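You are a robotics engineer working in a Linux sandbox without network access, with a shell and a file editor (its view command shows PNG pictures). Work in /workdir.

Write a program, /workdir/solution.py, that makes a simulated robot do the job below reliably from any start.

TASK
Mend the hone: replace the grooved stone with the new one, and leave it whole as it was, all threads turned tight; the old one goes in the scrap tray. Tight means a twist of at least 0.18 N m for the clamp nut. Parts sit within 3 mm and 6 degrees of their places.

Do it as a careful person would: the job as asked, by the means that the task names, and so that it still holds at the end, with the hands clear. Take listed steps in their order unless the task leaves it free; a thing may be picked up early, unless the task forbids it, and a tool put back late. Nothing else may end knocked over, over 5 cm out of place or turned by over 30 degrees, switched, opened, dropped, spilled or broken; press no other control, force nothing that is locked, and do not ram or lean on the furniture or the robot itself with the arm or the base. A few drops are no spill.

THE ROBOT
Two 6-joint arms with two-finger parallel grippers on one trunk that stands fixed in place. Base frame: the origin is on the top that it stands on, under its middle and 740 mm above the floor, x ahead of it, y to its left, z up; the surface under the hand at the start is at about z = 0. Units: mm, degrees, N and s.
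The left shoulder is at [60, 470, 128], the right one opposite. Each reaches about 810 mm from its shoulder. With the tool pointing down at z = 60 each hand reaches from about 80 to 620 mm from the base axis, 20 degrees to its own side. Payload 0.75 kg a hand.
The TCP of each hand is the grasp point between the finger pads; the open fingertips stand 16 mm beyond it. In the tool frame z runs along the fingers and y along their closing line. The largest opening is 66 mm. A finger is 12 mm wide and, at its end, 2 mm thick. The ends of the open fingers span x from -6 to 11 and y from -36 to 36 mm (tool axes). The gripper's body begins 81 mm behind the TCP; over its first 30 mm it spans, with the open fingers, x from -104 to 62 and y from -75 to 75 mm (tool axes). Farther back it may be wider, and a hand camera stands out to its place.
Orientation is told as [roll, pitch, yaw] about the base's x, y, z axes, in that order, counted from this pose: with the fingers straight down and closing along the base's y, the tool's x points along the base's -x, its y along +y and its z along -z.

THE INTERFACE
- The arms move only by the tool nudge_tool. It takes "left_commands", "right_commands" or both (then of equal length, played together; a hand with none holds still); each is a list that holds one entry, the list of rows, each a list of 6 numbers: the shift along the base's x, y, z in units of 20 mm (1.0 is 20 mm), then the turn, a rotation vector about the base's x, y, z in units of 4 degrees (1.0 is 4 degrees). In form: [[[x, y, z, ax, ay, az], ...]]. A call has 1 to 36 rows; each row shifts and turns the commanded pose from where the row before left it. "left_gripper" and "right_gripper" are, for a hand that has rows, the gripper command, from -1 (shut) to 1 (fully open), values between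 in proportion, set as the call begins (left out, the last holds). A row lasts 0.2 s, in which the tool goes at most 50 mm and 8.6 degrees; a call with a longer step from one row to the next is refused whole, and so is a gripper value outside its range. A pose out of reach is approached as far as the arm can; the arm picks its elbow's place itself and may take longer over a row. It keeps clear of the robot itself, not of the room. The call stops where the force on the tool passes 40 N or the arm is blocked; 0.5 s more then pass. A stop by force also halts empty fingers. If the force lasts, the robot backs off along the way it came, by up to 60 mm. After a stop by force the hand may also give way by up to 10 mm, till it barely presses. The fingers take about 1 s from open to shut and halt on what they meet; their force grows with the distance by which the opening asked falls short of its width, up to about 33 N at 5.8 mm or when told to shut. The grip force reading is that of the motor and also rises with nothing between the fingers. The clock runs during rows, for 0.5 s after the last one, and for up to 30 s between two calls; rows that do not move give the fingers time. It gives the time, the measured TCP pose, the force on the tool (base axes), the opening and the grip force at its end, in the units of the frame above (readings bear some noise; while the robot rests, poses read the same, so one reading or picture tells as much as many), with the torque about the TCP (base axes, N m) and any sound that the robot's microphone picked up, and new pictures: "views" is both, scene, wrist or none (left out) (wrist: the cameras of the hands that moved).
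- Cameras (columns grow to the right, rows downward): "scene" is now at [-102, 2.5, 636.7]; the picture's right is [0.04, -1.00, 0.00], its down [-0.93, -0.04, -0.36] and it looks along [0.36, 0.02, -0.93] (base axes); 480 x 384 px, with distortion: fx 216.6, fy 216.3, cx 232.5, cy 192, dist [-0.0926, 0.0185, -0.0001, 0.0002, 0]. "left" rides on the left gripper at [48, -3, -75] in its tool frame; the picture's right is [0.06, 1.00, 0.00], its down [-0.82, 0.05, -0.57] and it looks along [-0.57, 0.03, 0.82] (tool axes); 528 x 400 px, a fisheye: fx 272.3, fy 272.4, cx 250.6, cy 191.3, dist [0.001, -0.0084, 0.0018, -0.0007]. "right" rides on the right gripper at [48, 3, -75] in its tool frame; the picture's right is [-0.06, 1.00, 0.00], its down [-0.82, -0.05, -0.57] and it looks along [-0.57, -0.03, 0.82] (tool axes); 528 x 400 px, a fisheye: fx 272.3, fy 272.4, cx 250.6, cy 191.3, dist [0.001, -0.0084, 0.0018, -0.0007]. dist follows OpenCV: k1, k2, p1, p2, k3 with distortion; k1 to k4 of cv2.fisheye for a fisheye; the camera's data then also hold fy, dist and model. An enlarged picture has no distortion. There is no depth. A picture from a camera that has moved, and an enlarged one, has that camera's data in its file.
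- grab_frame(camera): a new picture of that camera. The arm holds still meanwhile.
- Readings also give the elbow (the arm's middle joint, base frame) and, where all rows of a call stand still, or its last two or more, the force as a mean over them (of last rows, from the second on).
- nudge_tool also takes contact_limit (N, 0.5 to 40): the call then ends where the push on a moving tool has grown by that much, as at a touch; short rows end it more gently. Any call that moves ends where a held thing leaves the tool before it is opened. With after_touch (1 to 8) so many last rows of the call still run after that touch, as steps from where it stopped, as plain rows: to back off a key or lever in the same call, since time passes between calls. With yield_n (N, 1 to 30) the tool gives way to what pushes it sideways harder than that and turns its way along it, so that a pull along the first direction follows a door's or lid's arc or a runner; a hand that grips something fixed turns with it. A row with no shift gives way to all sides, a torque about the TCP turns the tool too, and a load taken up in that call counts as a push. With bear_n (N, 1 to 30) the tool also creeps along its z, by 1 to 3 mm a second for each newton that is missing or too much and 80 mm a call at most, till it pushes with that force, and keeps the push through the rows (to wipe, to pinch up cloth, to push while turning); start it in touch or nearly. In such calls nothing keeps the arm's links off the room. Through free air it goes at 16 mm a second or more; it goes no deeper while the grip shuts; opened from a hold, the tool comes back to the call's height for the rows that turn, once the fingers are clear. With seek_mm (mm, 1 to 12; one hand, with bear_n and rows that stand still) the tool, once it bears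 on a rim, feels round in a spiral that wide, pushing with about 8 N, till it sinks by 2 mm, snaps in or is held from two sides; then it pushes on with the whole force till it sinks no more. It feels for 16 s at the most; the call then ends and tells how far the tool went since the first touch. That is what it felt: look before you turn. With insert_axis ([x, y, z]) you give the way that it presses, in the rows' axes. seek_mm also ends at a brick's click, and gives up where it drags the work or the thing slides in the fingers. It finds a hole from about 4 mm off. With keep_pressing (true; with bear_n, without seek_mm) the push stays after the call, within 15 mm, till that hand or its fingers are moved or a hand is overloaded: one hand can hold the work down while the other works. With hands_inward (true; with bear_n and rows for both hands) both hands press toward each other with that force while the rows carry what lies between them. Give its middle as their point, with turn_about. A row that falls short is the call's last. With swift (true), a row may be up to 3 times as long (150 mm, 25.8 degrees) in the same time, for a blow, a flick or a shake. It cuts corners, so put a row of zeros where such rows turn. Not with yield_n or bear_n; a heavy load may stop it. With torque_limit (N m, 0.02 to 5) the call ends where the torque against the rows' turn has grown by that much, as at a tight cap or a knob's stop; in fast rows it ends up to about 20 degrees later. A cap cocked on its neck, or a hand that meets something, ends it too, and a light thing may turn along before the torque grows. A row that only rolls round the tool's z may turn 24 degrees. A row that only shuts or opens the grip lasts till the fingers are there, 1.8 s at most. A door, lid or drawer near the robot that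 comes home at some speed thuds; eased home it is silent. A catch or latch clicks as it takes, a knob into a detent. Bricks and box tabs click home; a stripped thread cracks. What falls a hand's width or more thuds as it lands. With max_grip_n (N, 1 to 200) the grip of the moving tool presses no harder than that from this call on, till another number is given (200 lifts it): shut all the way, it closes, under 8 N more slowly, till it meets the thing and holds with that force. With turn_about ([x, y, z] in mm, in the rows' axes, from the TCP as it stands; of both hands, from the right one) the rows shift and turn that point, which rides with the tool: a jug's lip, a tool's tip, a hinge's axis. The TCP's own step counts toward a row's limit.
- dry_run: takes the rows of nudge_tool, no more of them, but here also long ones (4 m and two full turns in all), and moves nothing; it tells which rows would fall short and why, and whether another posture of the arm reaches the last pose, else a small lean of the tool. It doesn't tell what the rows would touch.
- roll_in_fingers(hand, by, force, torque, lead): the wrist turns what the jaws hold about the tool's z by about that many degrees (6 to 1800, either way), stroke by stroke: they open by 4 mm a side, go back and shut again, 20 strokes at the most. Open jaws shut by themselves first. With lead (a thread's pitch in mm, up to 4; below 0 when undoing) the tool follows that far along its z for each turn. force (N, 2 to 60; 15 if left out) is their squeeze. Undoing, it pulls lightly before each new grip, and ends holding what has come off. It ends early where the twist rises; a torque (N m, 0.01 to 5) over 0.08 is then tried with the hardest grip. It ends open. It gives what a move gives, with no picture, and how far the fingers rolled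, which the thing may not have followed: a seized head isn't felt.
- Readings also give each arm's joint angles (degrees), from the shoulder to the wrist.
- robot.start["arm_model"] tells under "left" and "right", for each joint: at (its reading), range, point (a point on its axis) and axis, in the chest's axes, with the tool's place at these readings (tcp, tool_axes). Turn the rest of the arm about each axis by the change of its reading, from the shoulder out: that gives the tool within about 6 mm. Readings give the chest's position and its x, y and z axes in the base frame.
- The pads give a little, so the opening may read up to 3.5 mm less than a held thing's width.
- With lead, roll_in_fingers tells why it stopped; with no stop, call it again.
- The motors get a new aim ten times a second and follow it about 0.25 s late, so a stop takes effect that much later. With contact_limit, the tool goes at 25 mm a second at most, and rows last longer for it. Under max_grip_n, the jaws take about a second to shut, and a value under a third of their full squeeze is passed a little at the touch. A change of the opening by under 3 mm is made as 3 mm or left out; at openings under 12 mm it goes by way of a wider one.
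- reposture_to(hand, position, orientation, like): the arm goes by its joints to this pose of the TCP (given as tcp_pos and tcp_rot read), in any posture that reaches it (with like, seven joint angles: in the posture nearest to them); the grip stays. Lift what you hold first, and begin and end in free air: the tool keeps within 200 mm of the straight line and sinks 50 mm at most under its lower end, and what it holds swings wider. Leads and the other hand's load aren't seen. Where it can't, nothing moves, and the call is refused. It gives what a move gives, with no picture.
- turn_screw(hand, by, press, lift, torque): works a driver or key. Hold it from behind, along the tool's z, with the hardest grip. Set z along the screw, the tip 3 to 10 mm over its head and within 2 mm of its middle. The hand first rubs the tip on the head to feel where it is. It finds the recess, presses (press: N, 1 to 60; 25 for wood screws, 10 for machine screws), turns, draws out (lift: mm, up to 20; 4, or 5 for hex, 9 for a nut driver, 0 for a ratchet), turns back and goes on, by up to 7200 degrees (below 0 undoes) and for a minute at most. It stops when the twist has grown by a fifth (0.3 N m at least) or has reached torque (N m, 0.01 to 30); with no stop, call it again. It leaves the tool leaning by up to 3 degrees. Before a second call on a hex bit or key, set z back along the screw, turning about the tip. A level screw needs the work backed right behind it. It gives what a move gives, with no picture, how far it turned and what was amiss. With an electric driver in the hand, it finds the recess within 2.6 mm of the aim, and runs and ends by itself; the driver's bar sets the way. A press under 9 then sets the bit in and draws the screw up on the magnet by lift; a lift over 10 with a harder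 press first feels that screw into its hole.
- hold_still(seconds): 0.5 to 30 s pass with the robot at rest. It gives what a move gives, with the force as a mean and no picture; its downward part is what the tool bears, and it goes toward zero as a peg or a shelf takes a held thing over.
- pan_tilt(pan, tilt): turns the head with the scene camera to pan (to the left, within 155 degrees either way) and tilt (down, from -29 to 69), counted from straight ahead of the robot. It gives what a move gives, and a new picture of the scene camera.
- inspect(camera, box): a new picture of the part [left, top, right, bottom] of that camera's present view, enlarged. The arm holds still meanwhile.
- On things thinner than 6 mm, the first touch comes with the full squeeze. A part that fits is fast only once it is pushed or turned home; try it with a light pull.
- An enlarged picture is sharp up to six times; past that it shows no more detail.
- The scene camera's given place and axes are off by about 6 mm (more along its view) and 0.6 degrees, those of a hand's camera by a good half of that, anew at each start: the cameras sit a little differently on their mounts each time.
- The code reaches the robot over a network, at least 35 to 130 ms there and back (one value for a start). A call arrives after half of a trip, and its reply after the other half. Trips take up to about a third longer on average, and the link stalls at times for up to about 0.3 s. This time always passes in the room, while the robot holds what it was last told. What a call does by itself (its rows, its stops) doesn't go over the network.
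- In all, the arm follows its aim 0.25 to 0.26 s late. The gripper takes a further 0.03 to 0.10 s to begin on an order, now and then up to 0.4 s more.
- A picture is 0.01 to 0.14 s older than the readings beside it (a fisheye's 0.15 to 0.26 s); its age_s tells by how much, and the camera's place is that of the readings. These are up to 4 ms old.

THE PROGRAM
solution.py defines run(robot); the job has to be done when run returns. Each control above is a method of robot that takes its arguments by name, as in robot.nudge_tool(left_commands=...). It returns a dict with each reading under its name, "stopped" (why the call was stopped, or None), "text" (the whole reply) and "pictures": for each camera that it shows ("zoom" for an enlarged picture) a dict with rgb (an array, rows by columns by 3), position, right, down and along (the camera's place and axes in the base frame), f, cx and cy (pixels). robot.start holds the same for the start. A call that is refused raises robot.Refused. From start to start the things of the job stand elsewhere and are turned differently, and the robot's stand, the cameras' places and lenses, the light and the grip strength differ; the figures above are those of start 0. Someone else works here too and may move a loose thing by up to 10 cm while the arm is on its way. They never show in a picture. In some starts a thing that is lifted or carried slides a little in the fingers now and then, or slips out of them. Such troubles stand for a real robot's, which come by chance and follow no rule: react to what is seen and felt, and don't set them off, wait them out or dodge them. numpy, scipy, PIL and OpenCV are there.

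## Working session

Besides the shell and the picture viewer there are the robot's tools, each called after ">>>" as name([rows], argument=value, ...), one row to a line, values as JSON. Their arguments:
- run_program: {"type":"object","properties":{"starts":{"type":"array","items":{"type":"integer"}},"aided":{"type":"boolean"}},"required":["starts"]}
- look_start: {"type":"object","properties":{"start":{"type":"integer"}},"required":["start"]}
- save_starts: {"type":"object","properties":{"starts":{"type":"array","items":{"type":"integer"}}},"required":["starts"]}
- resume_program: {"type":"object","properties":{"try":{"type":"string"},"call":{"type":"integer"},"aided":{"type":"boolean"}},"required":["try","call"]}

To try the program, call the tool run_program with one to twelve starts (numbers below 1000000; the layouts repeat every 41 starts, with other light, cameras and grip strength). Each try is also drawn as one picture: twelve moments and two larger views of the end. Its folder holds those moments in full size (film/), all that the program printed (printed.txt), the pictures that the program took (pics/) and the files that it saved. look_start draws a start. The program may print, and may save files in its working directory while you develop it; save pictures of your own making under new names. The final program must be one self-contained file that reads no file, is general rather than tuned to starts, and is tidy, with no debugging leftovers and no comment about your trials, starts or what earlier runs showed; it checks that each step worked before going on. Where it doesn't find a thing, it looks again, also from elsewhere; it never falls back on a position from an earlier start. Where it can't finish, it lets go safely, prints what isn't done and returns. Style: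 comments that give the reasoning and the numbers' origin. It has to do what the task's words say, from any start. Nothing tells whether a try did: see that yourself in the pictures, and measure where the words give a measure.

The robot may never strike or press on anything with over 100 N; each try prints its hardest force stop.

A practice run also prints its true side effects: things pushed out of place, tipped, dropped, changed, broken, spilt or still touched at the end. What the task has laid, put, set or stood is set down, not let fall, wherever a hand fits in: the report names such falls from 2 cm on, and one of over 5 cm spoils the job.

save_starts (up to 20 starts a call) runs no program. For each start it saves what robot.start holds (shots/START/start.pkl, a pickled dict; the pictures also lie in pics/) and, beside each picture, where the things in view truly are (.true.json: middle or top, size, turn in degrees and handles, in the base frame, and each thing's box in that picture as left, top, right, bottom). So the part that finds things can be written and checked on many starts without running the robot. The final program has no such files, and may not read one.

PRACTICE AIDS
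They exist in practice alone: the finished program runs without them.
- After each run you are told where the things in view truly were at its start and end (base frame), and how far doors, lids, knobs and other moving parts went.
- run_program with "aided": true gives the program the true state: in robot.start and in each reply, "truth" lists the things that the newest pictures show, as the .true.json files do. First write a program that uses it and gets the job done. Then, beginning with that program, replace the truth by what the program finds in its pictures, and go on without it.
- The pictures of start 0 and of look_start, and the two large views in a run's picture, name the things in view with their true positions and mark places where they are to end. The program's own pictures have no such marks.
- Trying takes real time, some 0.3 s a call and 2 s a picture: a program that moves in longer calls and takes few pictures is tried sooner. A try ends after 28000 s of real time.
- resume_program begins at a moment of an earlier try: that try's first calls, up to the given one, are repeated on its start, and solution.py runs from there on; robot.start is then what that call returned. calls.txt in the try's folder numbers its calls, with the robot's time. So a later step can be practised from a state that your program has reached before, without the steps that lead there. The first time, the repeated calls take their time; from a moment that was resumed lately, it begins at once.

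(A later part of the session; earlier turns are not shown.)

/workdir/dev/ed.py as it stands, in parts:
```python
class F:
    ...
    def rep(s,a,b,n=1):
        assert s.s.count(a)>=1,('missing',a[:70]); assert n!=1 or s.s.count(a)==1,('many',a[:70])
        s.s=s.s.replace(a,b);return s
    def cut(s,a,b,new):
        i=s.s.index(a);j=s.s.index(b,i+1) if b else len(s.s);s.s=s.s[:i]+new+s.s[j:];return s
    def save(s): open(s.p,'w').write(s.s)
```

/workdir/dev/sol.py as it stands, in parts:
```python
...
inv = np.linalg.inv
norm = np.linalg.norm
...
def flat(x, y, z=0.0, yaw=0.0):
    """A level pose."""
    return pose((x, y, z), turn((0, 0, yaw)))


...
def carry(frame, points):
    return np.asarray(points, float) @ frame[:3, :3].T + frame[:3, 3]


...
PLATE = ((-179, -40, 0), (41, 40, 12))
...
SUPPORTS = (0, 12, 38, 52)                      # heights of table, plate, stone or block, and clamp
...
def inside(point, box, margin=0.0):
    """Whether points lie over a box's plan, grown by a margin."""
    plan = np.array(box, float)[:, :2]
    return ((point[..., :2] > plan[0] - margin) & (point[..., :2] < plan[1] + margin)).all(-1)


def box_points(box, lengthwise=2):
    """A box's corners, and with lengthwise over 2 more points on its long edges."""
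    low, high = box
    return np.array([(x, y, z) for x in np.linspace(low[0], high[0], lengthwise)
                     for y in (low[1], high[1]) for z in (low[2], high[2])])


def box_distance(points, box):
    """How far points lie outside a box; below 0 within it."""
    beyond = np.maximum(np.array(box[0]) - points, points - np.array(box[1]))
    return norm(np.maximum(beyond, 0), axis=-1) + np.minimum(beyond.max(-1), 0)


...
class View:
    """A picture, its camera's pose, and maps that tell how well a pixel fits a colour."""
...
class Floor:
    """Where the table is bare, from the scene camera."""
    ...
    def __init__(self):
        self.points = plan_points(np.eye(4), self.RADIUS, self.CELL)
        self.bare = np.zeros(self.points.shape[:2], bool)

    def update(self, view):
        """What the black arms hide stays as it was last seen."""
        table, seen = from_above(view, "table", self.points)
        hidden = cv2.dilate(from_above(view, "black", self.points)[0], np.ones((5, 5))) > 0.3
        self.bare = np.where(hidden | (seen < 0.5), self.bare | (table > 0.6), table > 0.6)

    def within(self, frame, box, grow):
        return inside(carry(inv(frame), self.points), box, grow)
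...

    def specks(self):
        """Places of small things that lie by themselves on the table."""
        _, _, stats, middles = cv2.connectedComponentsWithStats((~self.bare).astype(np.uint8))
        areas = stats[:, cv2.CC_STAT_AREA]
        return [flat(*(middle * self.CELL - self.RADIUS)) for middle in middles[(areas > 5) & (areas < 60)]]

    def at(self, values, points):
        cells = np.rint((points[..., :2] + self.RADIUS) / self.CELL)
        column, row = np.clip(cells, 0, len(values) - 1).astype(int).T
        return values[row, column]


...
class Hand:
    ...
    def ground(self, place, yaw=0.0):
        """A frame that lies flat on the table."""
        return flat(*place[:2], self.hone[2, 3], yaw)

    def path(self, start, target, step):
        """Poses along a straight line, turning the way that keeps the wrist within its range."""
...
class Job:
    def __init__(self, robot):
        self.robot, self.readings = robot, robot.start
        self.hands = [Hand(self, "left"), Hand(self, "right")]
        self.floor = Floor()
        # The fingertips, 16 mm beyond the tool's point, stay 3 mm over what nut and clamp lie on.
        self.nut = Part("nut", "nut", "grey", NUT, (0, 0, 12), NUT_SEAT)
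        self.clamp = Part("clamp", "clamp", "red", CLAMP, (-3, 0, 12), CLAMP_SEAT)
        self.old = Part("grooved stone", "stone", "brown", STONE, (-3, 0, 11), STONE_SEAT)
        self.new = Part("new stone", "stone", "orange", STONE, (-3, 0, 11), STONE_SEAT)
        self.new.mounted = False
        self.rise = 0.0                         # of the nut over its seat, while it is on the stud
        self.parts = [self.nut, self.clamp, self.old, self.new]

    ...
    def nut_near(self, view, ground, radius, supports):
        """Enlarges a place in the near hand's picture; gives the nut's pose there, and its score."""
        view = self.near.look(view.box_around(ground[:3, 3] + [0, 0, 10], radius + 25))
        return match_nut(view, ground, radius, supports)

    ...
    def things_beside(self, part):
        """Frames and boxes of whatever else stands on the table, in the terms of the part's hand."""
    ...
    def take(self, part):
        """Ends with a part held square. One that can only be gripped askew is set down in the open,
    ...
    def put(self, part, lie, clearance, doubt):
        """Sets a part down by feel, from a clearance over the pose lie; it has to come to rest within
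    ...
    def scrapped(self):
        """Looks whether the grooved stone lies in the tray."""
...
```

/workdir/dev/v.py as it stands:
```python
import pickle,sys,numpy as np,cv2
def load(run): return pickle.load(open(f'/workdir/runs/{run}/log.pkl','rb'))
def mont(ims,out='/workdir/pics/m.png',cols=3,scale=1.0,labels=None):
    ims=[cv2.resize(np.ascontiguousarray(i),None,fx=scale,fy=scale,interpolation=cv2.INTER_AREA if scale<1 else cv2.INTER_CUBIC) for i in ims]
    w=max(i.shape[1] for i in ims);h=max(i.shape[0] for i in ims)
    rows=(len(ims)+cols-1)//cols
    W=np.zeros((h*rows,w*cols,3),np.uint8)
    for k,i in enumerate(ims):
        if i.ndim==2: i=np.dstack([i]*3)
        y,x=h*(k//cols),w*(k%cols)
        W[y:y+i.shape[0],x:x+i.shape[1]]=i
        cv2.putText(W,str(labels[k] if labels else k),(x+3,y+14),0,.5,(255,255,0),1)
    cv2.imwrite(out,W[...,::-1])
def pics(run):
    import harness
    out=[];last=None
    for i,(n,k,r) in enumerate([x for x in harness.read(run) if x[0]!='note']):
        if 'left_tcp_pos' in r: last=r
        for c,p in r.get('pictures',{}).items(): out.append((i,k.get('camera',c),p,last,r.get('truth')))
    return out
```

View /workdir/runs/053_start312/film.png

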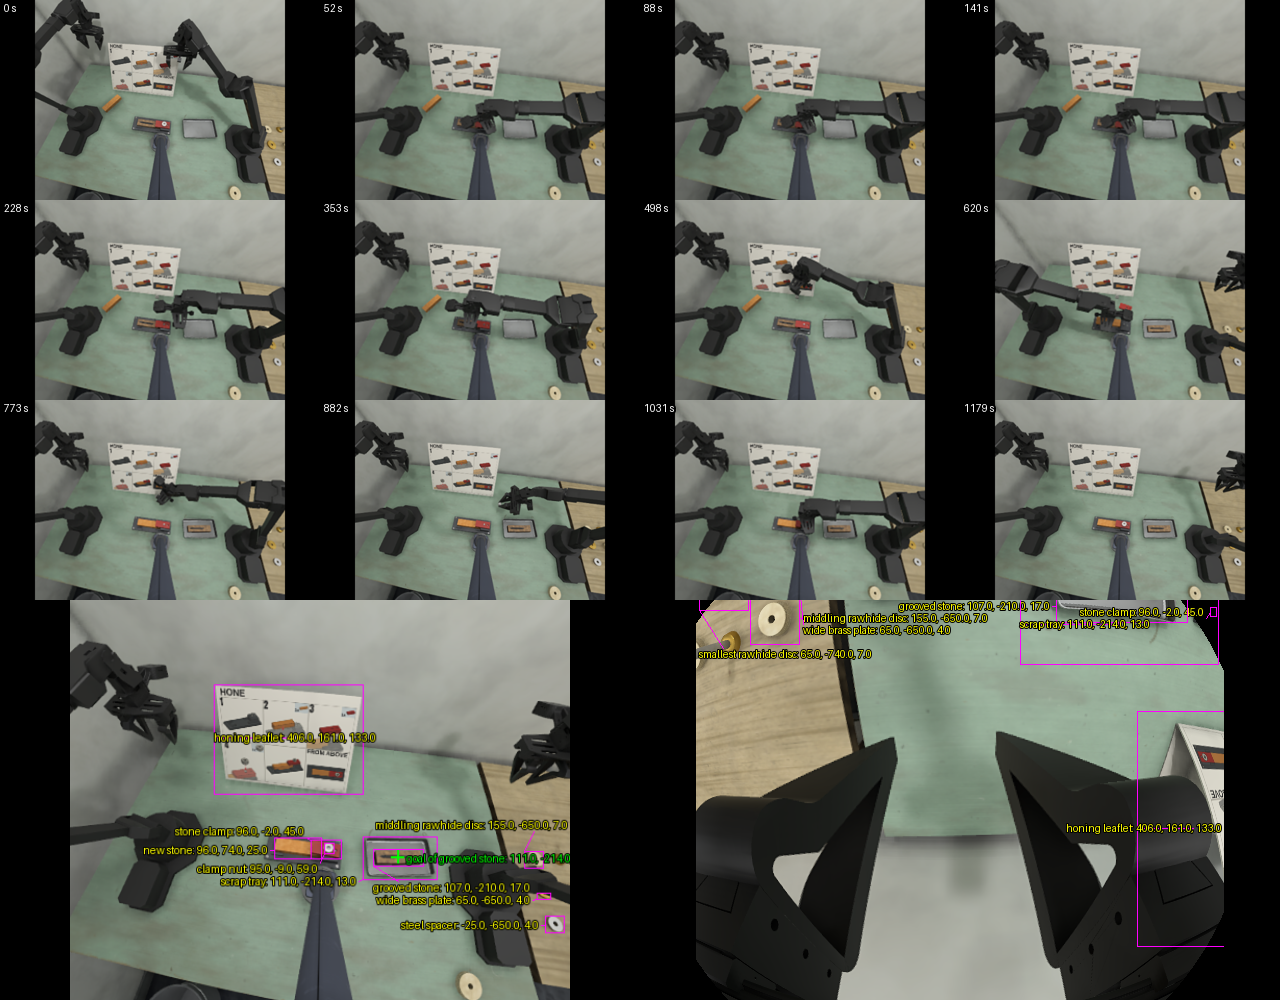

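View /workdir/runs/053_start318/film.png

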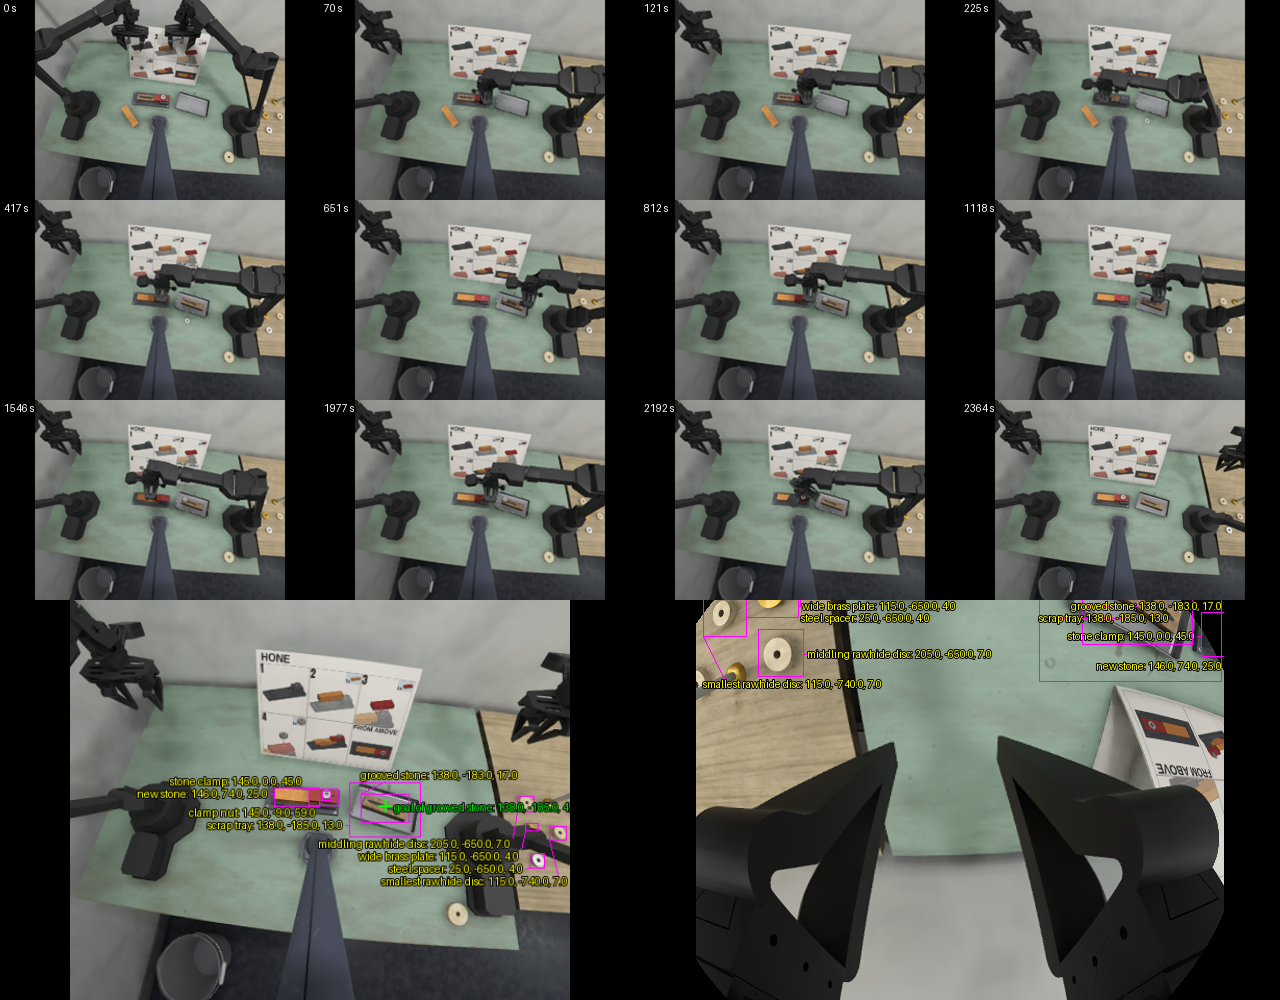

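```bash
cd /workdir; cut -c1-150 runs/053_start318/calls.txt | sed -n 1,6p; ls runs/053_start318/pics | wc -l;  ls runs/053_start312/pics | wc -l; cat dev/m2.py; cat dev/drive.py | head -80
```

```text
1 2.0 s nudge_tool
2 5.4 s nudge_tool
3 6.2 s reposture_to
4 6.2 s grab_frame
5 8.4 s nudge_tool
6 12.2 s nudge_tool
764
336
import sys,cv2,json,numpy as np
from v import mont
run=sys.argv[1];names=sys.argv[2:]
ims=[cv2.imread(f'/workdir/runs/{run}/pics/{n}.png')[...,::-1] for n in names]
for n in names:
    j=json.load(open(f'/workdir/runs/{run}/pics/{n}.json'));print(n,np.round(j['position']),np.round(j['along'],2))
mont([cv2.resize(i,(528,400)) for i in ims],cols=4,scale=0.8,labels=names)
import sys,pickle,time; sys.path.insert(0,'/workdir/dev')
from sol import *
from harness import *
import sol
_fit=sol.fit
LOG=open('log.txt','w') if 'runs' not in __import__('os').listdir('.') else sys.stdout
SPY=[None]
T0=time.time()
def log(*a): print(SPY[0] and SPY[0].n,*a,file=LOG,flush=True)
def fit_logged(view,outline,guess,spread,*a,**k):
    r=_fit(view,outline,guess,spread,*a,**k);log('    fit %.2f'%r[1],six_of(inv(guess)@r[0]).round(1));return r
sol.fit=fit_logged
_search=sol.search
def search_logged(view,name,ground,*a,**k):
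    r=_search(view,name,ground,*a,**k);log('    search',name[1][0][0],name[1][1][0],'%.2f'%r[1],r[0][:2,3].round(),round(yaw_of(r[0])));return r
sol.search=search_logged
def begin(robot,run=None,n=None):
    robot=Spy(robot);SPY[0]=robot
    if run is None: return robot,Job(robot)
    job=pickle.load(open(f'/workdir/runs/{run}/state_{n}.pkl','rb'));job.robot=robot;robot.n=n
    for h in job.hands: h.robot=robot
    return robot,job
def save(job,tag=''):
    r=job.robot;job.robot=None
    for h in job.hands: h.robot=None
    pickle.dump(job,open(f'state_{r.n}.pkl','wb'));job.robot=r
    for h in job.hands: h.robot=r
    log('== state',r.n,'t',job.readings['t'],tag,'wall %.0f'%(time.time()-T0))
def show(job,h,tag=''):
    T=inv(h.hone)@h.tool@pose(axes=DOWN)
    print(tag,job.robot.n,T[:3,3].round(1),'tilt %.1f yaw %.0f'%(tilt_of(T),yaw_of(T)),'F',h.read('ft_force'),h.read('torque')[2],'w',h.opening)
def true(job,name):
    t=job.robot.true(name);return t and (t['centre'],t['yaw'],t.get('tilt'))
def lag(h):
    return np.linalg.solve(h.kinematics(np.array(h.read('joint angles'))[MOVING_JOINTS])[1],gap(h.aim,h.tool))
def joints(h): return np.array(h.read('joint angles'))[MOVING_JOINTS]
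sol.log=log

def whole(robot,run=None,n=None,first=0):
    robot,job=begin(robot,run,n)
    for k,(title,step) in list(enumerate(job.steps()))[first:]:
        if not job.carry_out(title,step):
            print('GAVE UP',title);save(job,'gave up');job.scene();job.near.look();job.far.look();return
        save(job,f'{k} {title}')

NAMES={'nut':'clamp nut','clamp':'stone clamp','old':'grooved stone','new':'new stone'}
def drops(job,names,seed,leans=(0,20,40)):
    """Lets parts fall at random places and has them taken up again."""
    rng=np.random.default_rng(seed);robot=job.robot
    for name in names:
        part=getattr(job,name);hand=part.hand
        job.rest(job.far if hand is job.near else job.near)
        if not job.carry_out('take',lambda:job.take(part)): print('GAVE UP');save(job,'gave up');return
        for _ in range(200):
            where=rng.choice(['hone','hone','tray','table']) if hand is job.near else rng.choice(['hone','hone','hone','table'])
            if where=='hone': p=carry(hand.hone,(rng.uniform(-170,50),rng.uniform(-45,45),0))
            elif where=='tray': p=carry(job.for_hand(hand,job.tray),(rng.uniform(-95,95),rng.uniform(-60,60),0))
            else: p=carry(hand.hone,(rng.uniform(80,250) if hand is job.near else rng.uniform(-300,-200),rng.uniform(-60,60),0))
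            t=hand.ground(p,yaw_of(hand.tool)+rng.uniform(-40,40))@pose((0,0,105 if name in('nut','clamp') else 115),DOWN)
            lean=rng.choice(leans);t=t@pose(axes=turn(lean*circle((0,0,0),1,1,rng.uniform(0,7))[0][0]))
            if job.headroom(hand,t) and hand.reach(t)>200 and hand.reaches(t): break
        job.travel(hand,t);part.at,part.in_hand=hand.tool@part.in_hand,None
        hand.grip(OPEN);job.call('hold_still',seconds=2)
        n=robot.n;save(job,f'dropped {name}')
        hand.go(raised(upright(hand.tool),30));job.rest(hand)
        t=robot.true(NAMES[name]);log('TRUE',t and (carry(inv(job.hone),t['centre']).round(),t['yaw'],t.get('tilt',0)))
        n0=robot.n;ok=job.carry_out('take',lambda:job.take(part))
        hand.look();t2=robot.true(NAMES[name],False)
        print(n,name,where,'fell',t and (t['centre'],t.get('tilt',0)),'ok' if ok else 'FAILED',robot.n-n0,'calls, tilt',t2 and t2.get('tilt',0))
        if not ok: return
        if not job.carry_out('down',lambda:(job.take(part),job.put_down(part))): return

def droptest(robot,count=3):
    robot,job=begin(robot);seed=int(abs(robot.start['left_tcp_pos'][0])*10)
    kind=seed%4;steps=job.steps()
    if not job.carry_out(*steps[0]): return
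    if kind==3:
        drops(job,['new']*(count+2),seed);return
    job.carry_out(*steps[1])
    if kind==2: job.carry_out(*steps[2])
```

```bash
cd /workdir && python3 - <<'E'
import glob,json,numpy as np,os
for run in ('053_start318','053_start312'):
    print(run)
    z=0
    for f in sorted(glob.glob(f'runs/{run}/pics/*.json'),key=lambda f:int(os.path.basename(f).split('_')[0])):
        n=os.path.basename(f)[:-5]; j=json.load(open(f))
        k=int(n.split('_')[0])
        if 'zoom' in n: z+=1; continue
        if (run.endswith('318') and k>40) or (run.endswith('312') and 15<k<175):
            print(f'{n}(+{z}z)',np.round(j['position']).astype(int).tolist() if 'scene' not in n else '',end='; ')
        z=0
    print()
E
```

```text
053_start318
127_scene(+12z) ; 146_right(+1z) [142, -47, 178]; 152_scene(+1z) ; 171_right(+1z) [144, 31, 178]; 178_right(+0z) [143, 30, 179]; 179_scene(+0z) ; 181_right(+0z) [120, -224, 163]; 203_scene(+0z) ; 206_left(+0z) [88, 216, 190]; 210_left(+0z) [59, 198, 130]; 228_left(+0z) [61, 199, 176]; 237_left(+0z) [140, 123, 142]; 244_left(+0z) [143, 120, 110]; 251_left(+0z) [141, 124, 177]; 254_right(+0z) [209, -354, 195]; 259_right(+0z) [227, -340, 130]; 304_right(+7z) [140, -49, 182]; 306_right(+0z) [55, -224, 191]; 309_right(+1z) [55, -225, 194]; 314_right(+1z) [44, -202, 128]; 340_right(+2z) [127, -153, 195]; 358_right(+14z) [151, -207, 194]; 375_scene(+13z) ; 377_right(+0z) [122, -252, 192]; 393_right(+13z) [140, -188, 194]; 411_right(+14z) [138, -83, 193]; 429_right(+14z) [127, -166, 195]; 446_right(+13z) [142, -1, 192]; 467_right(+14z) [126, -153, 194]; 484_right(+14z) [148, -207, 191]; 500_scene(+13z) ; 502_right(+0z) [123, -251, 194]; 518_right(+13z) [146, -188, 193]; 535_right(+14z) [138, -84, 194]; 552_right(+14z) [119, 13, 193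]; 567_right(+12z) [145, 1, 192]; 587_right(+14z) [128, -152, 194]; 595_right(+5z) [133, -205, 194]; 610_right(+13z) [146, -196, 192]; 627_scene(+14z) ; 629_right(+0z) [124, -253, 194]; 644_right(+13z) [138, -178, 194]; 661_right(+14z) [140, -85, 193]; 678_right(+14z) [119, -167, 193]; 697_right(+14z) [186, -92, 141]; 874_scene(+19z) ; 
053_start312
016_left(+0z) [94, 130, 196]; 018_left(+0z) [95, 131, 167]; 021_left(+0z) [96, 130, 142]; 026_right(+0z) [92, -55, 224]; 027_right(+0z) [92, -55, 224]; 029_right(+0z) [94, -59, 192]; 031_right(+0z) [94, -58, 162]; 132_scene(+14z) ; 142_right(+0z) [140, -88, 187]; 155_right(+8z) [116, -115, 189]; 171_scene(+11z) ; 173_right(+0z) [104, -286, 189]; 
```

```bash
cd /workdir/dev && python3 m2.py 053_start318 340_right 358_right 393_right 411_right 429_right 610_right 678_right 697_right >/dev/null; ls ../runs/053_start318/pics | grep png | sort -n | sed -n '/^678/,/^720/p' | tr '\n' ' '
```

```text
678_right.png 679_zoom.png 680_zoom.png 681_zoom.png 682_zoom.png 683_zoom.png 684_zoom.png 685_zoom.png 686_zoom.png 687_zoom.png 688_zoom.png 689_zoom.png 691_zoom.png 692_zoom.png 693_zoom.png 697_right.png 698_zoom.png 710_zoom.png 717_zoom.png 718_zoom.png 725_zoom.png 726_zoom.png 735_zoom.png 736_zoom.png 739_zoom.png 749_zoom.png 761_zoom.png 767_zoom.png 772_zoom.png 778_zoom.png 787_zoom.png 793_zoom.png 801_zoom.png 808_zoom.png 816_zoom.png 874_scene.png 
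```

View /workdir/pics/m.png

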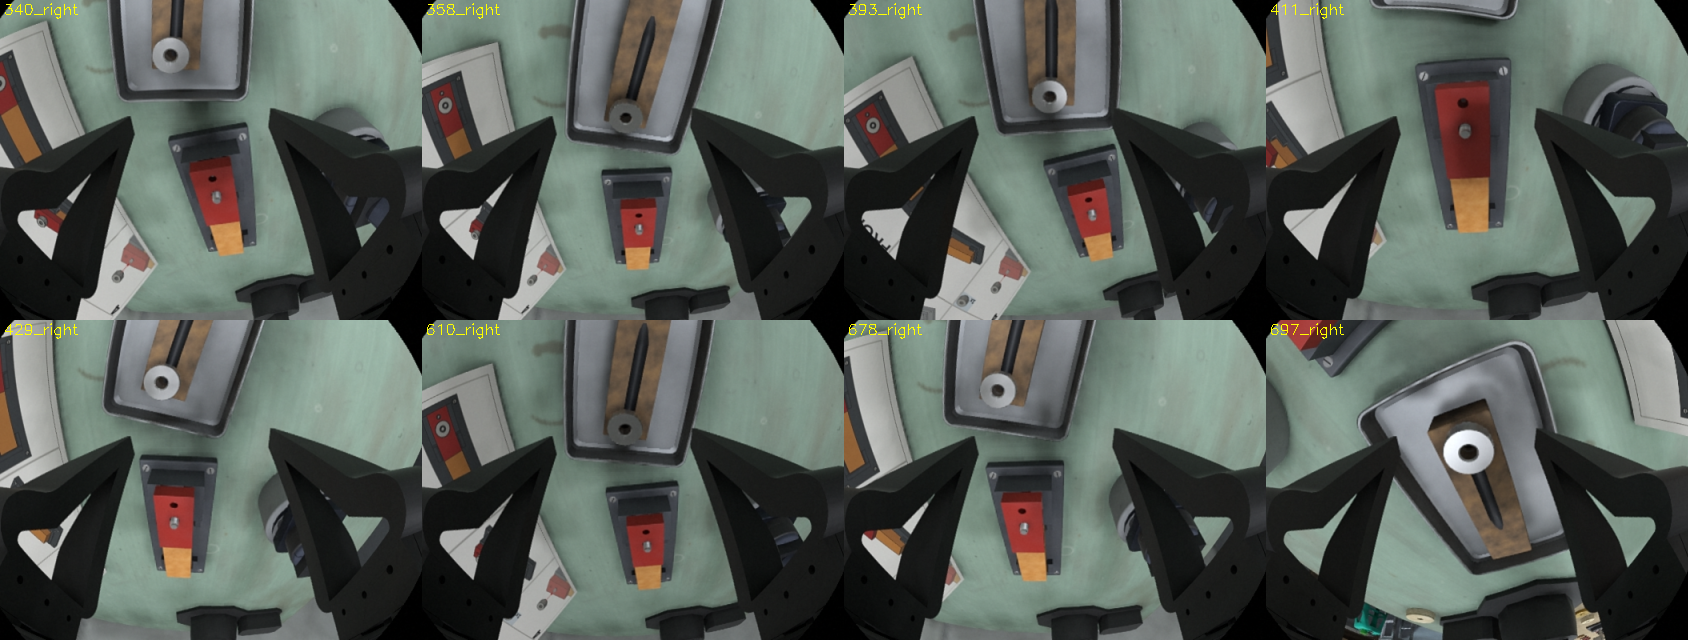

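```bash
cd /workdir && python3 - <<'E'
import glob,json,numpy as np,os
for run in ('053_start312',):
    z=0
    for f in sorted(glob.glob(f'runs/{run}/pics/*.json'),key=lambda f:int(os.path.basename(f).split('_')[0])):
        n=os.path.basename(f)[:-5]; j=json.load(open(f))
        k=int(n.split('_')[0])
        if 'zoom' in n: z+=1; continue
        if k>170:
            print(f'{n}(+{z}z)',np.round(j['position']).astype(int).tolist() if 'scene' not in n else '',end='; ')
        z=0
E
```

```text
171_scene(+11z) ; 173_right(+0z) [104, -286, 189]; 189_right(+12z) [101, -87, 186]; 205_right(+10z) [98, 1, 187]; 224_right(+11z) [140, -88, 188]; 237_right(+9z) [280, -14, 190]; 241_right(+1z) [256, -6, 185]; 244_right(+1z) [94, -47, 173]; 251_scene(+1z) ; 266_right(+1z) [96, 29, 174]; 273_right(+0z) [94, 29, 168]; 274_scene(+0z) ; 276_right(+0z) [112, -259, 153]; 296_scene(+0z) ; 298_left(+0z) [171, 370, 192]; 302_left(+0z) [154, 356, 134]; 315_left(+0z) [158, 358, 180]; 324_left(+0z) [96, 131, 144]; 326_left(+0z) [96, 133, 142]; 332_left(+0z) [96, 130, 113]; 338_left(+0z) [95, 132, 180]; 341_right(+0z) [201, -79, 186]; 345_right(+0z) [210, -52, 122]; 382_right(+7z) [94, -52, 175]; 384_right(+0z) [266, -11, 187]; 387_right(+1z) [273, -13, 185]; 393_right(+1z) [243, -36, 74]; 409_scene(+1z) ; 431_right(+0z) [207, -31, 166]; 436_right(+1z) [207, -33, 167]; 450_right(+1z) [190, -159, 171]; 453_right(+1z) [189, -155, 175]; 460_right(+1z) [214, -113, 130]; 475_scene(+1z) ; 495_right(+0z) [167, -73, 189]; 501_right(+1z) [179, -49, 124]; 681_scene(+18z) ; 
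```

```bash
cd /workdir/dev && python3 m2.py 053_start312 142_right 155_right 171_scene 224_right 237_right 241_right 384_right 393_right 409_scene 431_right 450_right 460_right | cut -c1-60
```

```text
142_right [140. -88. 187.] [ 0.2   0.53 -0.82]
155_right [ 116. -115.  189.] [ 0.03  0.56 -0.83]
171_scene [-92.  10. 646.] [ 0.49  0.07 -0.87]
224_right [140. -88. 188.] [ 0.2   0.53 -0.82]
237_right [280. -14. 190.] [ 0.19  0.53 -0.83]
241_right [256.  -6. 185.] [ 0.31  0.48 -0.83]
384_right [266. -11. 187.] [ 0.26  0.5  -0.82]
393_right [243. -36.  74.] [ 0.48  0.81 -0.34]
409_scene [-92.  10. 646.] [ 0.49  0.07 -0.87]
431_right [207. -31. 166.] [ 0.05 -0.14 -0.99]
450_right [ 190. -159.  171.] [ 0.2   0.53 -0.83]
460_right [ 214. -113.  130.] [-0.02  0.   -1.  ]
```

View /workdir/pics/m.png

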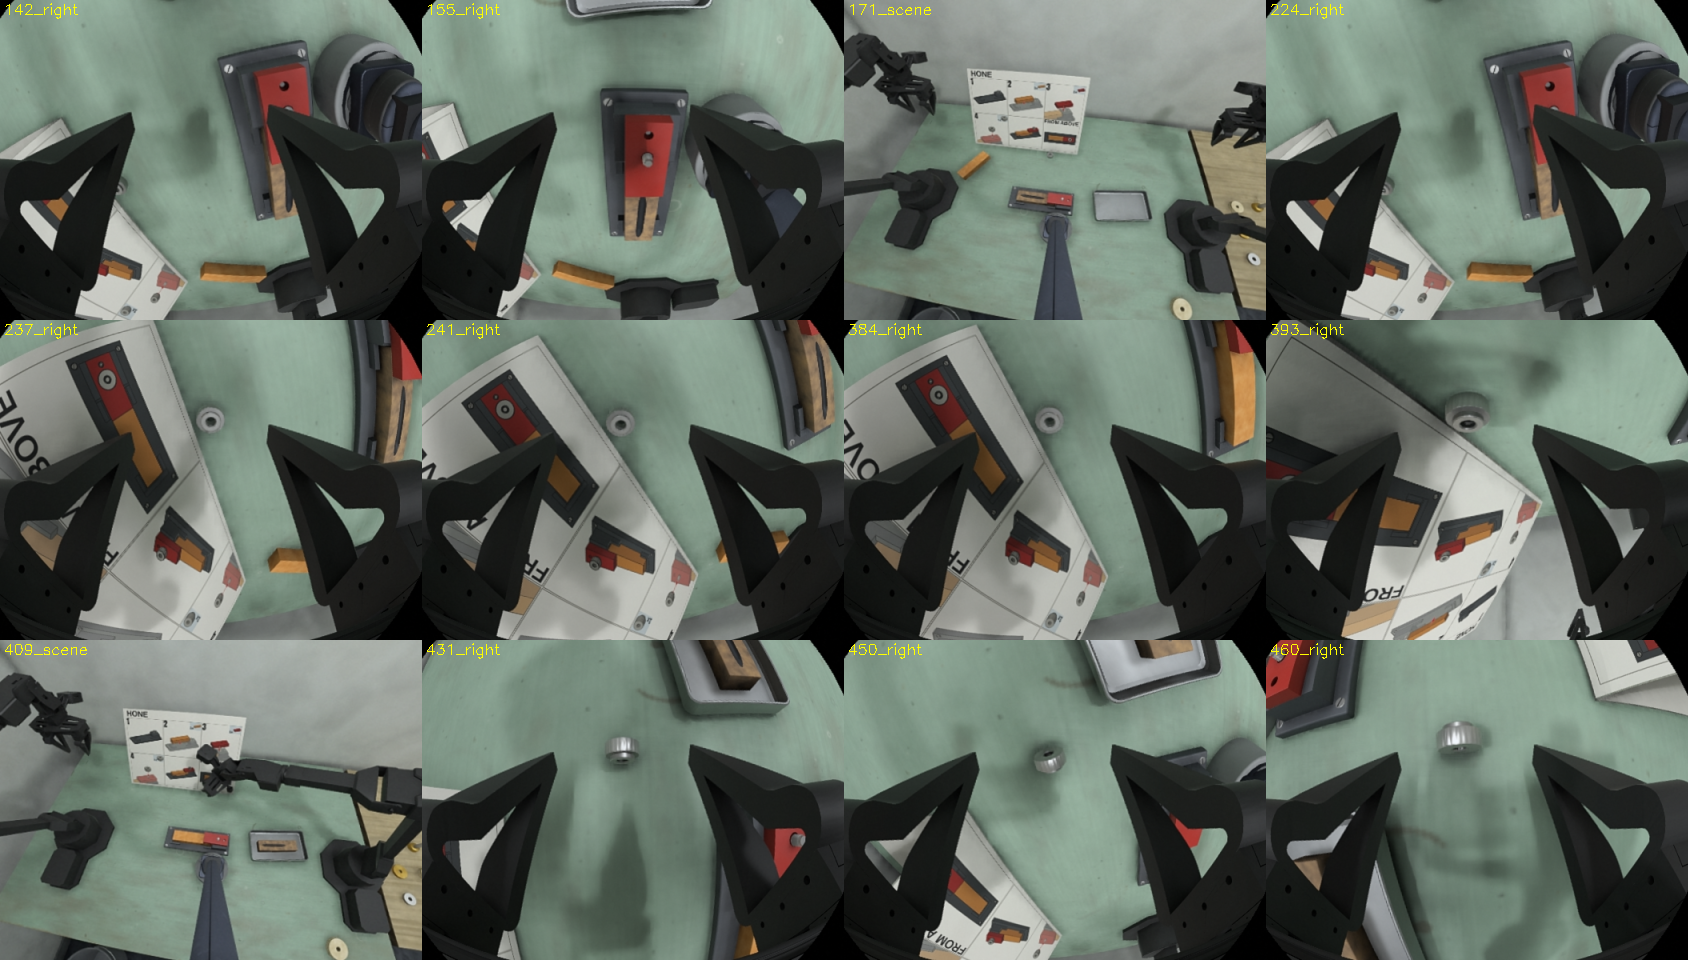

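```bash
cd /workdir && grep -l "scrap the grooved stone: the .* arm was stopped" runs/*/printed.txt; python3 - <<'E'
import glob,json,numpy as np,os
for run in ('052_start309','052_start301'):
    z=0;print(run)
    for f in sorted(glob.glob(f'runs/{run}/pics/*.json'),key=lambda f:int(os.path.basename(f).split('_')[0])):
        n=os.path.basename(f)[:-5]; j=json.load(open(f))
        k=int(n.split('_')[0])
        if 'zoom' in n: z+=1; continue
        if 120<k<330:
            print(f'{n}',np.round(j['position']).astype(int).tolist() if 'scene' not in n else '',end='; ')
        z=0
    print()
E
```

```text
runs/040_start105/printed.txt
runs/046_start210/printed.txt
runs/048_start213/printed.txt
runs/051_start232/printed.txt
runs/052_start301/printed.txt
runs/052_start309/printed.txt
052_start309
127_right [143, -49, 178]; 137_scene ; 147_right [107, -207, 191]; 149_right [36, -116, 189]; 151_right [146, 28, 178]; 165_scene ; 167_right [146, 0, 190]; 172_right [145, 28, 144]; 185_right [144, 30, 170]; 186_scene ; 188_scene ; 190_right [229, -262, 155]; 213_scene ; 215_left [198, 409, 190]; 219_left [197, 415, 131]; 232_left [200, 415, 175]; 241_left [145, 123, 142]; 252_left [146, 122, 109]; 258_left [146, 126, 177]; 262_right [35, -118, 193]; 266_right [62, -113, 128]; 314_right [143, -52, 179]; 316_right [235, -148, 188]; 319_right [231, -144, 191]; 324_right [242, -124, 128]; 
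052_start301
172_scene ; 189_right [88, -41, 174]; 197_scene ; 215_right [89, 36, 172]; 227_scene ; 229_right [89, 12, 183]; 233_right [87, 36, 140]; 252_right [87, 35, 167]; 253_scene ; 261_scene ; 263_right [78, -80, 185]; 265_right [74, -4, 185]; 269_right [49, 25, 156]; 282_right [52, 22, 166]; 283_scene ; 286_right [307, -238, 135]; 304_right [304, -240, 188]; 308_right [319, -219, 128]; 322_right [318, -218, 172]; 323_scene ; 325_right [175, -238, 150]; 
```

```bash
cd /workdir && cp -r src src_v4 && cat dev/ed.py && grep -n "SUPPORTS" src/*.py && grep -n -A22 "def spot_nut" src/50_job.py && grep -n -A18 "def scrap(self" src/50_job.py && cat dev/harness.py | head -60
```

```text
class F:
    def __init__(s,name): s.p='/workdir/src/'+name;s.s=open(s.p).read()
    def rep(s,a,b,n=1):
        assert s.s.count(a)>=1,('missing',a[:70]); assert n!=1 or s.s.count(a)==1,('many',a[:70])
        s.s=s.s.replace(a,b);return s
    def cut(s,a,b,new):
        i=s.s.index(a);j=s.s.index(b,i+1) if b else len(s.s);s.s=s.s[:i]+new+s.s[j:];return s
    def save(s): open(s.p,'w').write(s.s)
src/20_model.py:25:SUPPORTS = (0, 12, 38, 52)                      # heights of table, plate, stone or block, and clamp
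src/35_search.py:86:        for support in SUPPORTS:
src/50_job.py:187:                match = self.nut_near(view, place, 32, SUPPORTS if on_hone else (0,))
178:    def spot_nut(self, view, ground):
179-        """The nut's likeliest pose in a hand's picture, which is gone through patch by patch from a place
180-        outward, and its score."""
181-        best = (None, NUT_HINTED)
182-        patches = sorted(((x, y) for x in range(-120, 121, 60) for y in range(-120, 121, 60)), key=norm)
183-        for place in (ground @ flat(x, y) for x, y in patches):
184-            table, seen = from_above(view, "table", plan_points(place, 40, 2.0, 10))
185-            if seen.mean() > 0.5 and (seen - table > 0.6).sum() > 20 and self.off_leaflet(self.near, place):
186-                on_hone = inside(carry(inv(self.near.hone), place[:3, 3]), PLATE, 45)
187-                match = self.nut_near(view, place, 32, SUPPORTS if on_hone else (0,))
188-                best = max(best, match, key=lambda result: result[1])
189-                if best[1] > NUT_SEEN + 0.1:
190-                    break
191-        return best
192-
193-    def look_for(self, part, place):
194-        """Looks down on a place with the part's hand; tells whether the part lies about there.
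195-        What shows off the picture's middle, or only faintly, is looked at once more from over it."""
196-        hand = part.hand
197-        for _ in range(2):
198-            ground = hand.ground(place[:2, 3], yaw_of(place))
199-            # The camera looks inward, so the hand stands off to get a whole stone into the picture.
200-            over = self.handiest(hand, [ground @ flat(0, 0, 0, yaw) @ pose((25, 0, 115), DOWN)
587:    def scrap(self):
588-        hand, part = self.near, self.old
589-        if not part.mounted and self.scrapped():
590-            return
591-        self.take(part)
592-        tray, score = search(self.scene(), TRAY_PATTERN, self.tray, 130)
593-        if score < 0.7:
594-            self.rest(hand)
595-            tray = self.find("scrap tray", TRAY_PATTERN)
596-        self.tray = tray
597-        lie = self.for_hand(hand, tray) @ flat(0, 0, TRAY_FLOOR) @ part.lying
598-        tool = self.handiest(hand, [lie @ flat(0, 0, 0, yaw) @ part.grasp for yaw in (0, 180)])
599-        self.put(part, tool @ inv(part.grasp), 28, 11)
600-        if not self.scrapped():
601-            raise Trouble("the grooved stone is not in the tray")
602-
603-    # ------------------------------------------------------------ mounting
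604-
605-    @staticmethod
import pickle,os,sys,numpy as np
np.set_printoptions(precision=2,suppress=True,linewidth=170)
class Spy:
    """Records every reply (pictures too) and keeps the truth out of the program's sight."""
    def __init__(s,robot):
        s._r=robot;s.start=robot.start;s.Refused=robot.Refused;s.n=0;s.f=open('spy.pkl','wb');s.truth=robot.start.get('truth');s.notes=[]
        pickle.dump(('start',{},robot.start),s.f)
    def __getattr__(s,name):
        def f(**k):
            r=getattr(s._r,name)(**k);s.n+=1
            if r.get('truth'): s.truth=r['truth']
            pickle.dump((name,k,r),s.f);s.f.flush()
            if r.get('stopped') and 'sank and' not in r['stopped'] and 'torque grew' not in r['stopped']: print(f'  [{s.n}] stopped:',r['stopped'])
            return r
        return f
    def note(s,*a): pickle.dump(('note',{},a),s.f)
    def true(s,name,fresh=True):
        if fresh: s.grab_frame(camera='scene')
        return next((t for t in s.truth if t['name']==name),None)
def read(run):
    out=[]
    with open(f'/workdir/runs/{run}/spy.pkl','rb') as f:
        while True:
            try: out.append(pickle.load(f))
            except EOFError: return out
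class MiniJob:
    def __init__(s,robot): s.robot=robot;s.readings=robot.start
    def call(s,name,**k):
        r=getattr(s.robot,name)(**k);s.readings=r;return r
def save_state(robot,h): robot.note('state',robot.n,h.name,h.mount,h.hone,h.lag)
def load_state(run,h,n):
    for k,_,a in read(run):
        if k=='note' and a[0]=='state' and a[2]==h.name and a[1]<=n: h.mount,h.hone,h.lag=a[3:6]
def extra(r): return [l for l in r['text'].split('\n') if not l.startswith(('left','right_','chest','head'))]
```

```bash
cd /workdir/dev && python3 - <<'E'
from ed import F
F('35_search.py').rep('''        self.bare = np.zeros(self.points.shape[:2], bool)
''','''        self.bare = self.once_bare = np.zeros(self.points.shape[:2], bool)
''').rep('''self.bare | (table > 0.6), table > 0.6)
''','''self.bare | (table > 0.6), table > 0.6)
        self.once_bare = self.once_bare | self.bare
''').cut('    def specks(self):','    def at(self','''    def specks(self):
        """Places of small things that lie by themselves on the table, or have come to lie against others."""
        fresh = cv2.morphologyEx((self.once_bare & ~self.bare).astype(np.uint8), cv2.MORPH_OPEN, np.ones((3, 3)))
        places = []
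        for covered in ((~self.bare).astype(np.uint8), fresh):
            _, _, stats, middles = cv2.connectedComponentsWithStats(covered)
            areas = stats[:, cv2.CC_STAT_AREA]
            places += [flat(*(middle * self.CELL - self.RADIUS)) for middle in middles[(areas > 5) & (areas < 60)]]
        return places

''').save()
F('50_job.py').rep('''                on_hone = inside(carry(inv(self.near.hone), place[:3, 3]), PLATE, 45)
                match = self.nut_near(view, place, 32, SUPPORTS if on_hone else (0,))
''','''                match = self.nut_near(view, place, 32, self.supports_about(place))
''').rep('''    def spot_nut(self, view, ground):''','''    def supports_about(self, ground):
        """The heights of the table and of the things that the nut may have fallen on about a place."""
        tops = [carry(frame, box_points(box))[:, 2].max() - ground[2, 3] for frame, box in self.things_beside(self.nut)
                if box_distance(carry(inv(frame) @ ground, (0, 0, 20)), box) < 48]
        return {0} | {round(top) for top in tops if top < SUPPORTS[-1] + 5}

    def spot_nut(self, view, ground):''').rep('''        if not part.mounted and self.scrapped():
            return
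        self.take(part)
''','''        if not part.mounted and self.scrapped():
            if self.leave_in_tray:
                return
            self.leave_in_tray = True           # it has only fallen in, and gets one try to be set down
        self.take(part)
''').rep('''        self.put(part, tool @ inv(part.grasp), 28, 11)
''','''        self.put(part, tool @ inv(part.grasp), 28, 11)
        self.leave_in_tray = True
''').rep('''        self.parts = [self.nut,''','''        self.leave_in_tray = False              # whether the grooved stone is done with once it lies there
        self.parts = [self.nut,''').save()
E
sh ../build.sh; cat > t_specks.py <<'E'
import sys,glob,json,os,cv2,numpy as np
from sol import *
def load(f):
    j=json.load(open(f[:-4]+'.json'));j['rgb']=cv2.imread(f)[...,::-1].copy();return j
for d in sorted(glob.glob('/workdir/runs/05[23]_start*')):
    fl=Floor();out=[]
    for f in sorted(glob.glob(d+'/pics/*_scene.png'),key=lambda f:int(os.path.basename(f).split('_')[0]))[1:]:
        fl.update(View(load(f)))
        a=fl.specks();ob=fl.once_bare;fl.once_bare=ob&False;b=fl.specks();fl.once_bare=ob
        new=[tuple(int(v) for v in p[:2,3]) for p in a if all(norm(p[:2,3]-q[:2,3])>20 for q in b)]
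        out.append(f"{os.path.basename(f)[:3]}:{len(b)}{new if new else ''}")
    print(d[-3:],' '.join(out))
E
python3 t_specks.py
```

```text
300 011:0 109:0 137:1 164:1[(200, 42)] 166:1[(40, -232)] 189:1[(41, -231)] 469:0
301 011:0 172:0[(247, 45)] 197:1[(247, 45)] 227:1 253:2 261:1 283:1 323:2 345:1 618:0
302 011:0 108:0[(340, -162)] 138:1 169:1[(301, -326), (242, -168), (208, 42)] 194:1 443:0
303 011:0 103:1 130:2 156:1[(308, 26), (207, 43)] 183:1[(313, -249)] 444:0
304 011:0 112:1 138:3 162:1[(25, -232), (207, 40)] 186:1[(24, -234)] 433:0
305 011:0 125:0 154:1 178:2 180:1 205:1 453:0
306 011:0 096:1 125:2 158:2[(215, 22)] 160:1 185:1 450:0
307 011:0 127:0 155:1 182:1[(203, 28)] 184:1 210:1 271:2 488:0
308 011:0 113:0 141:1 164:3[(200, 30)] 188:1 454:0
309 010:0 108:0 137:0 165:2 186:2[(197, 28)] 188:2 213:1 471:0
310 011:0 110:0 138:1 163:1[(197, 25)] 186:1[(239, -292)] 415:0
311 011:1 150:0[(253, 128)] 180:1[(185, -40), (250, 139)] 203:0[(265, -7), (187, 40), (250, 139), (185, 155)] 226:1 528:0
312 010:0 132:0 171:0[(300, 62)] 251:0[(300, 62)] 274:0 296:0[(300, 62)] 409:0 475:1 681:0
313 010:0 104:0 131:1 161:1[(190, 30)] 163:1 188:1 432:0
314 011:0 155:1 182:0 207:0 231:1 258:2[(303, -388)] 562:0
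315 011:0 101:0 132:1 160:1[(252, -315), (192, 35)] 162:1 186:1 440:0
316 011:0 116:0 143:1 176:1[(195, -310), (200, -261), (210, 27)] 201:1[(195, -310), (157, -297)] 269:2 505:0
317 011:0 105:0 134:1 167:2[(200, 22)] 191:1 479:0
318 011:0 127:1[(345, -462), (344, -375)] 152:2 179:3[(341, -359), (190, 31)] 203:1[(240, -331), (277, -295)] 375:0 500:0 627:0 874:0
319 011:0 148:0 177:1 201:1[(265, -325), (190, 30)] 224:1[(260, -186)] 554:0
320 011:0 109:0 140:1 171:2[(205, 32)] 173:1[(50, -241)] 198:1[(49, -242)] 448:0
321 011:0 103:0 128:1 160:1[(55, -265), (200, 40)] 162:1 187:1 345:0 535:0
322 011:0 111:2 137:3 168:4[(53, -215), (303, 8), (207, 32)] 170:1[(61, -268)] 195:1[(61, -268)] 475:0
323 011:0 116:1 141:1 173:2[(246, -173), (207, 43)] 197:1[(225, -231), (247, -179)] 433:0
```

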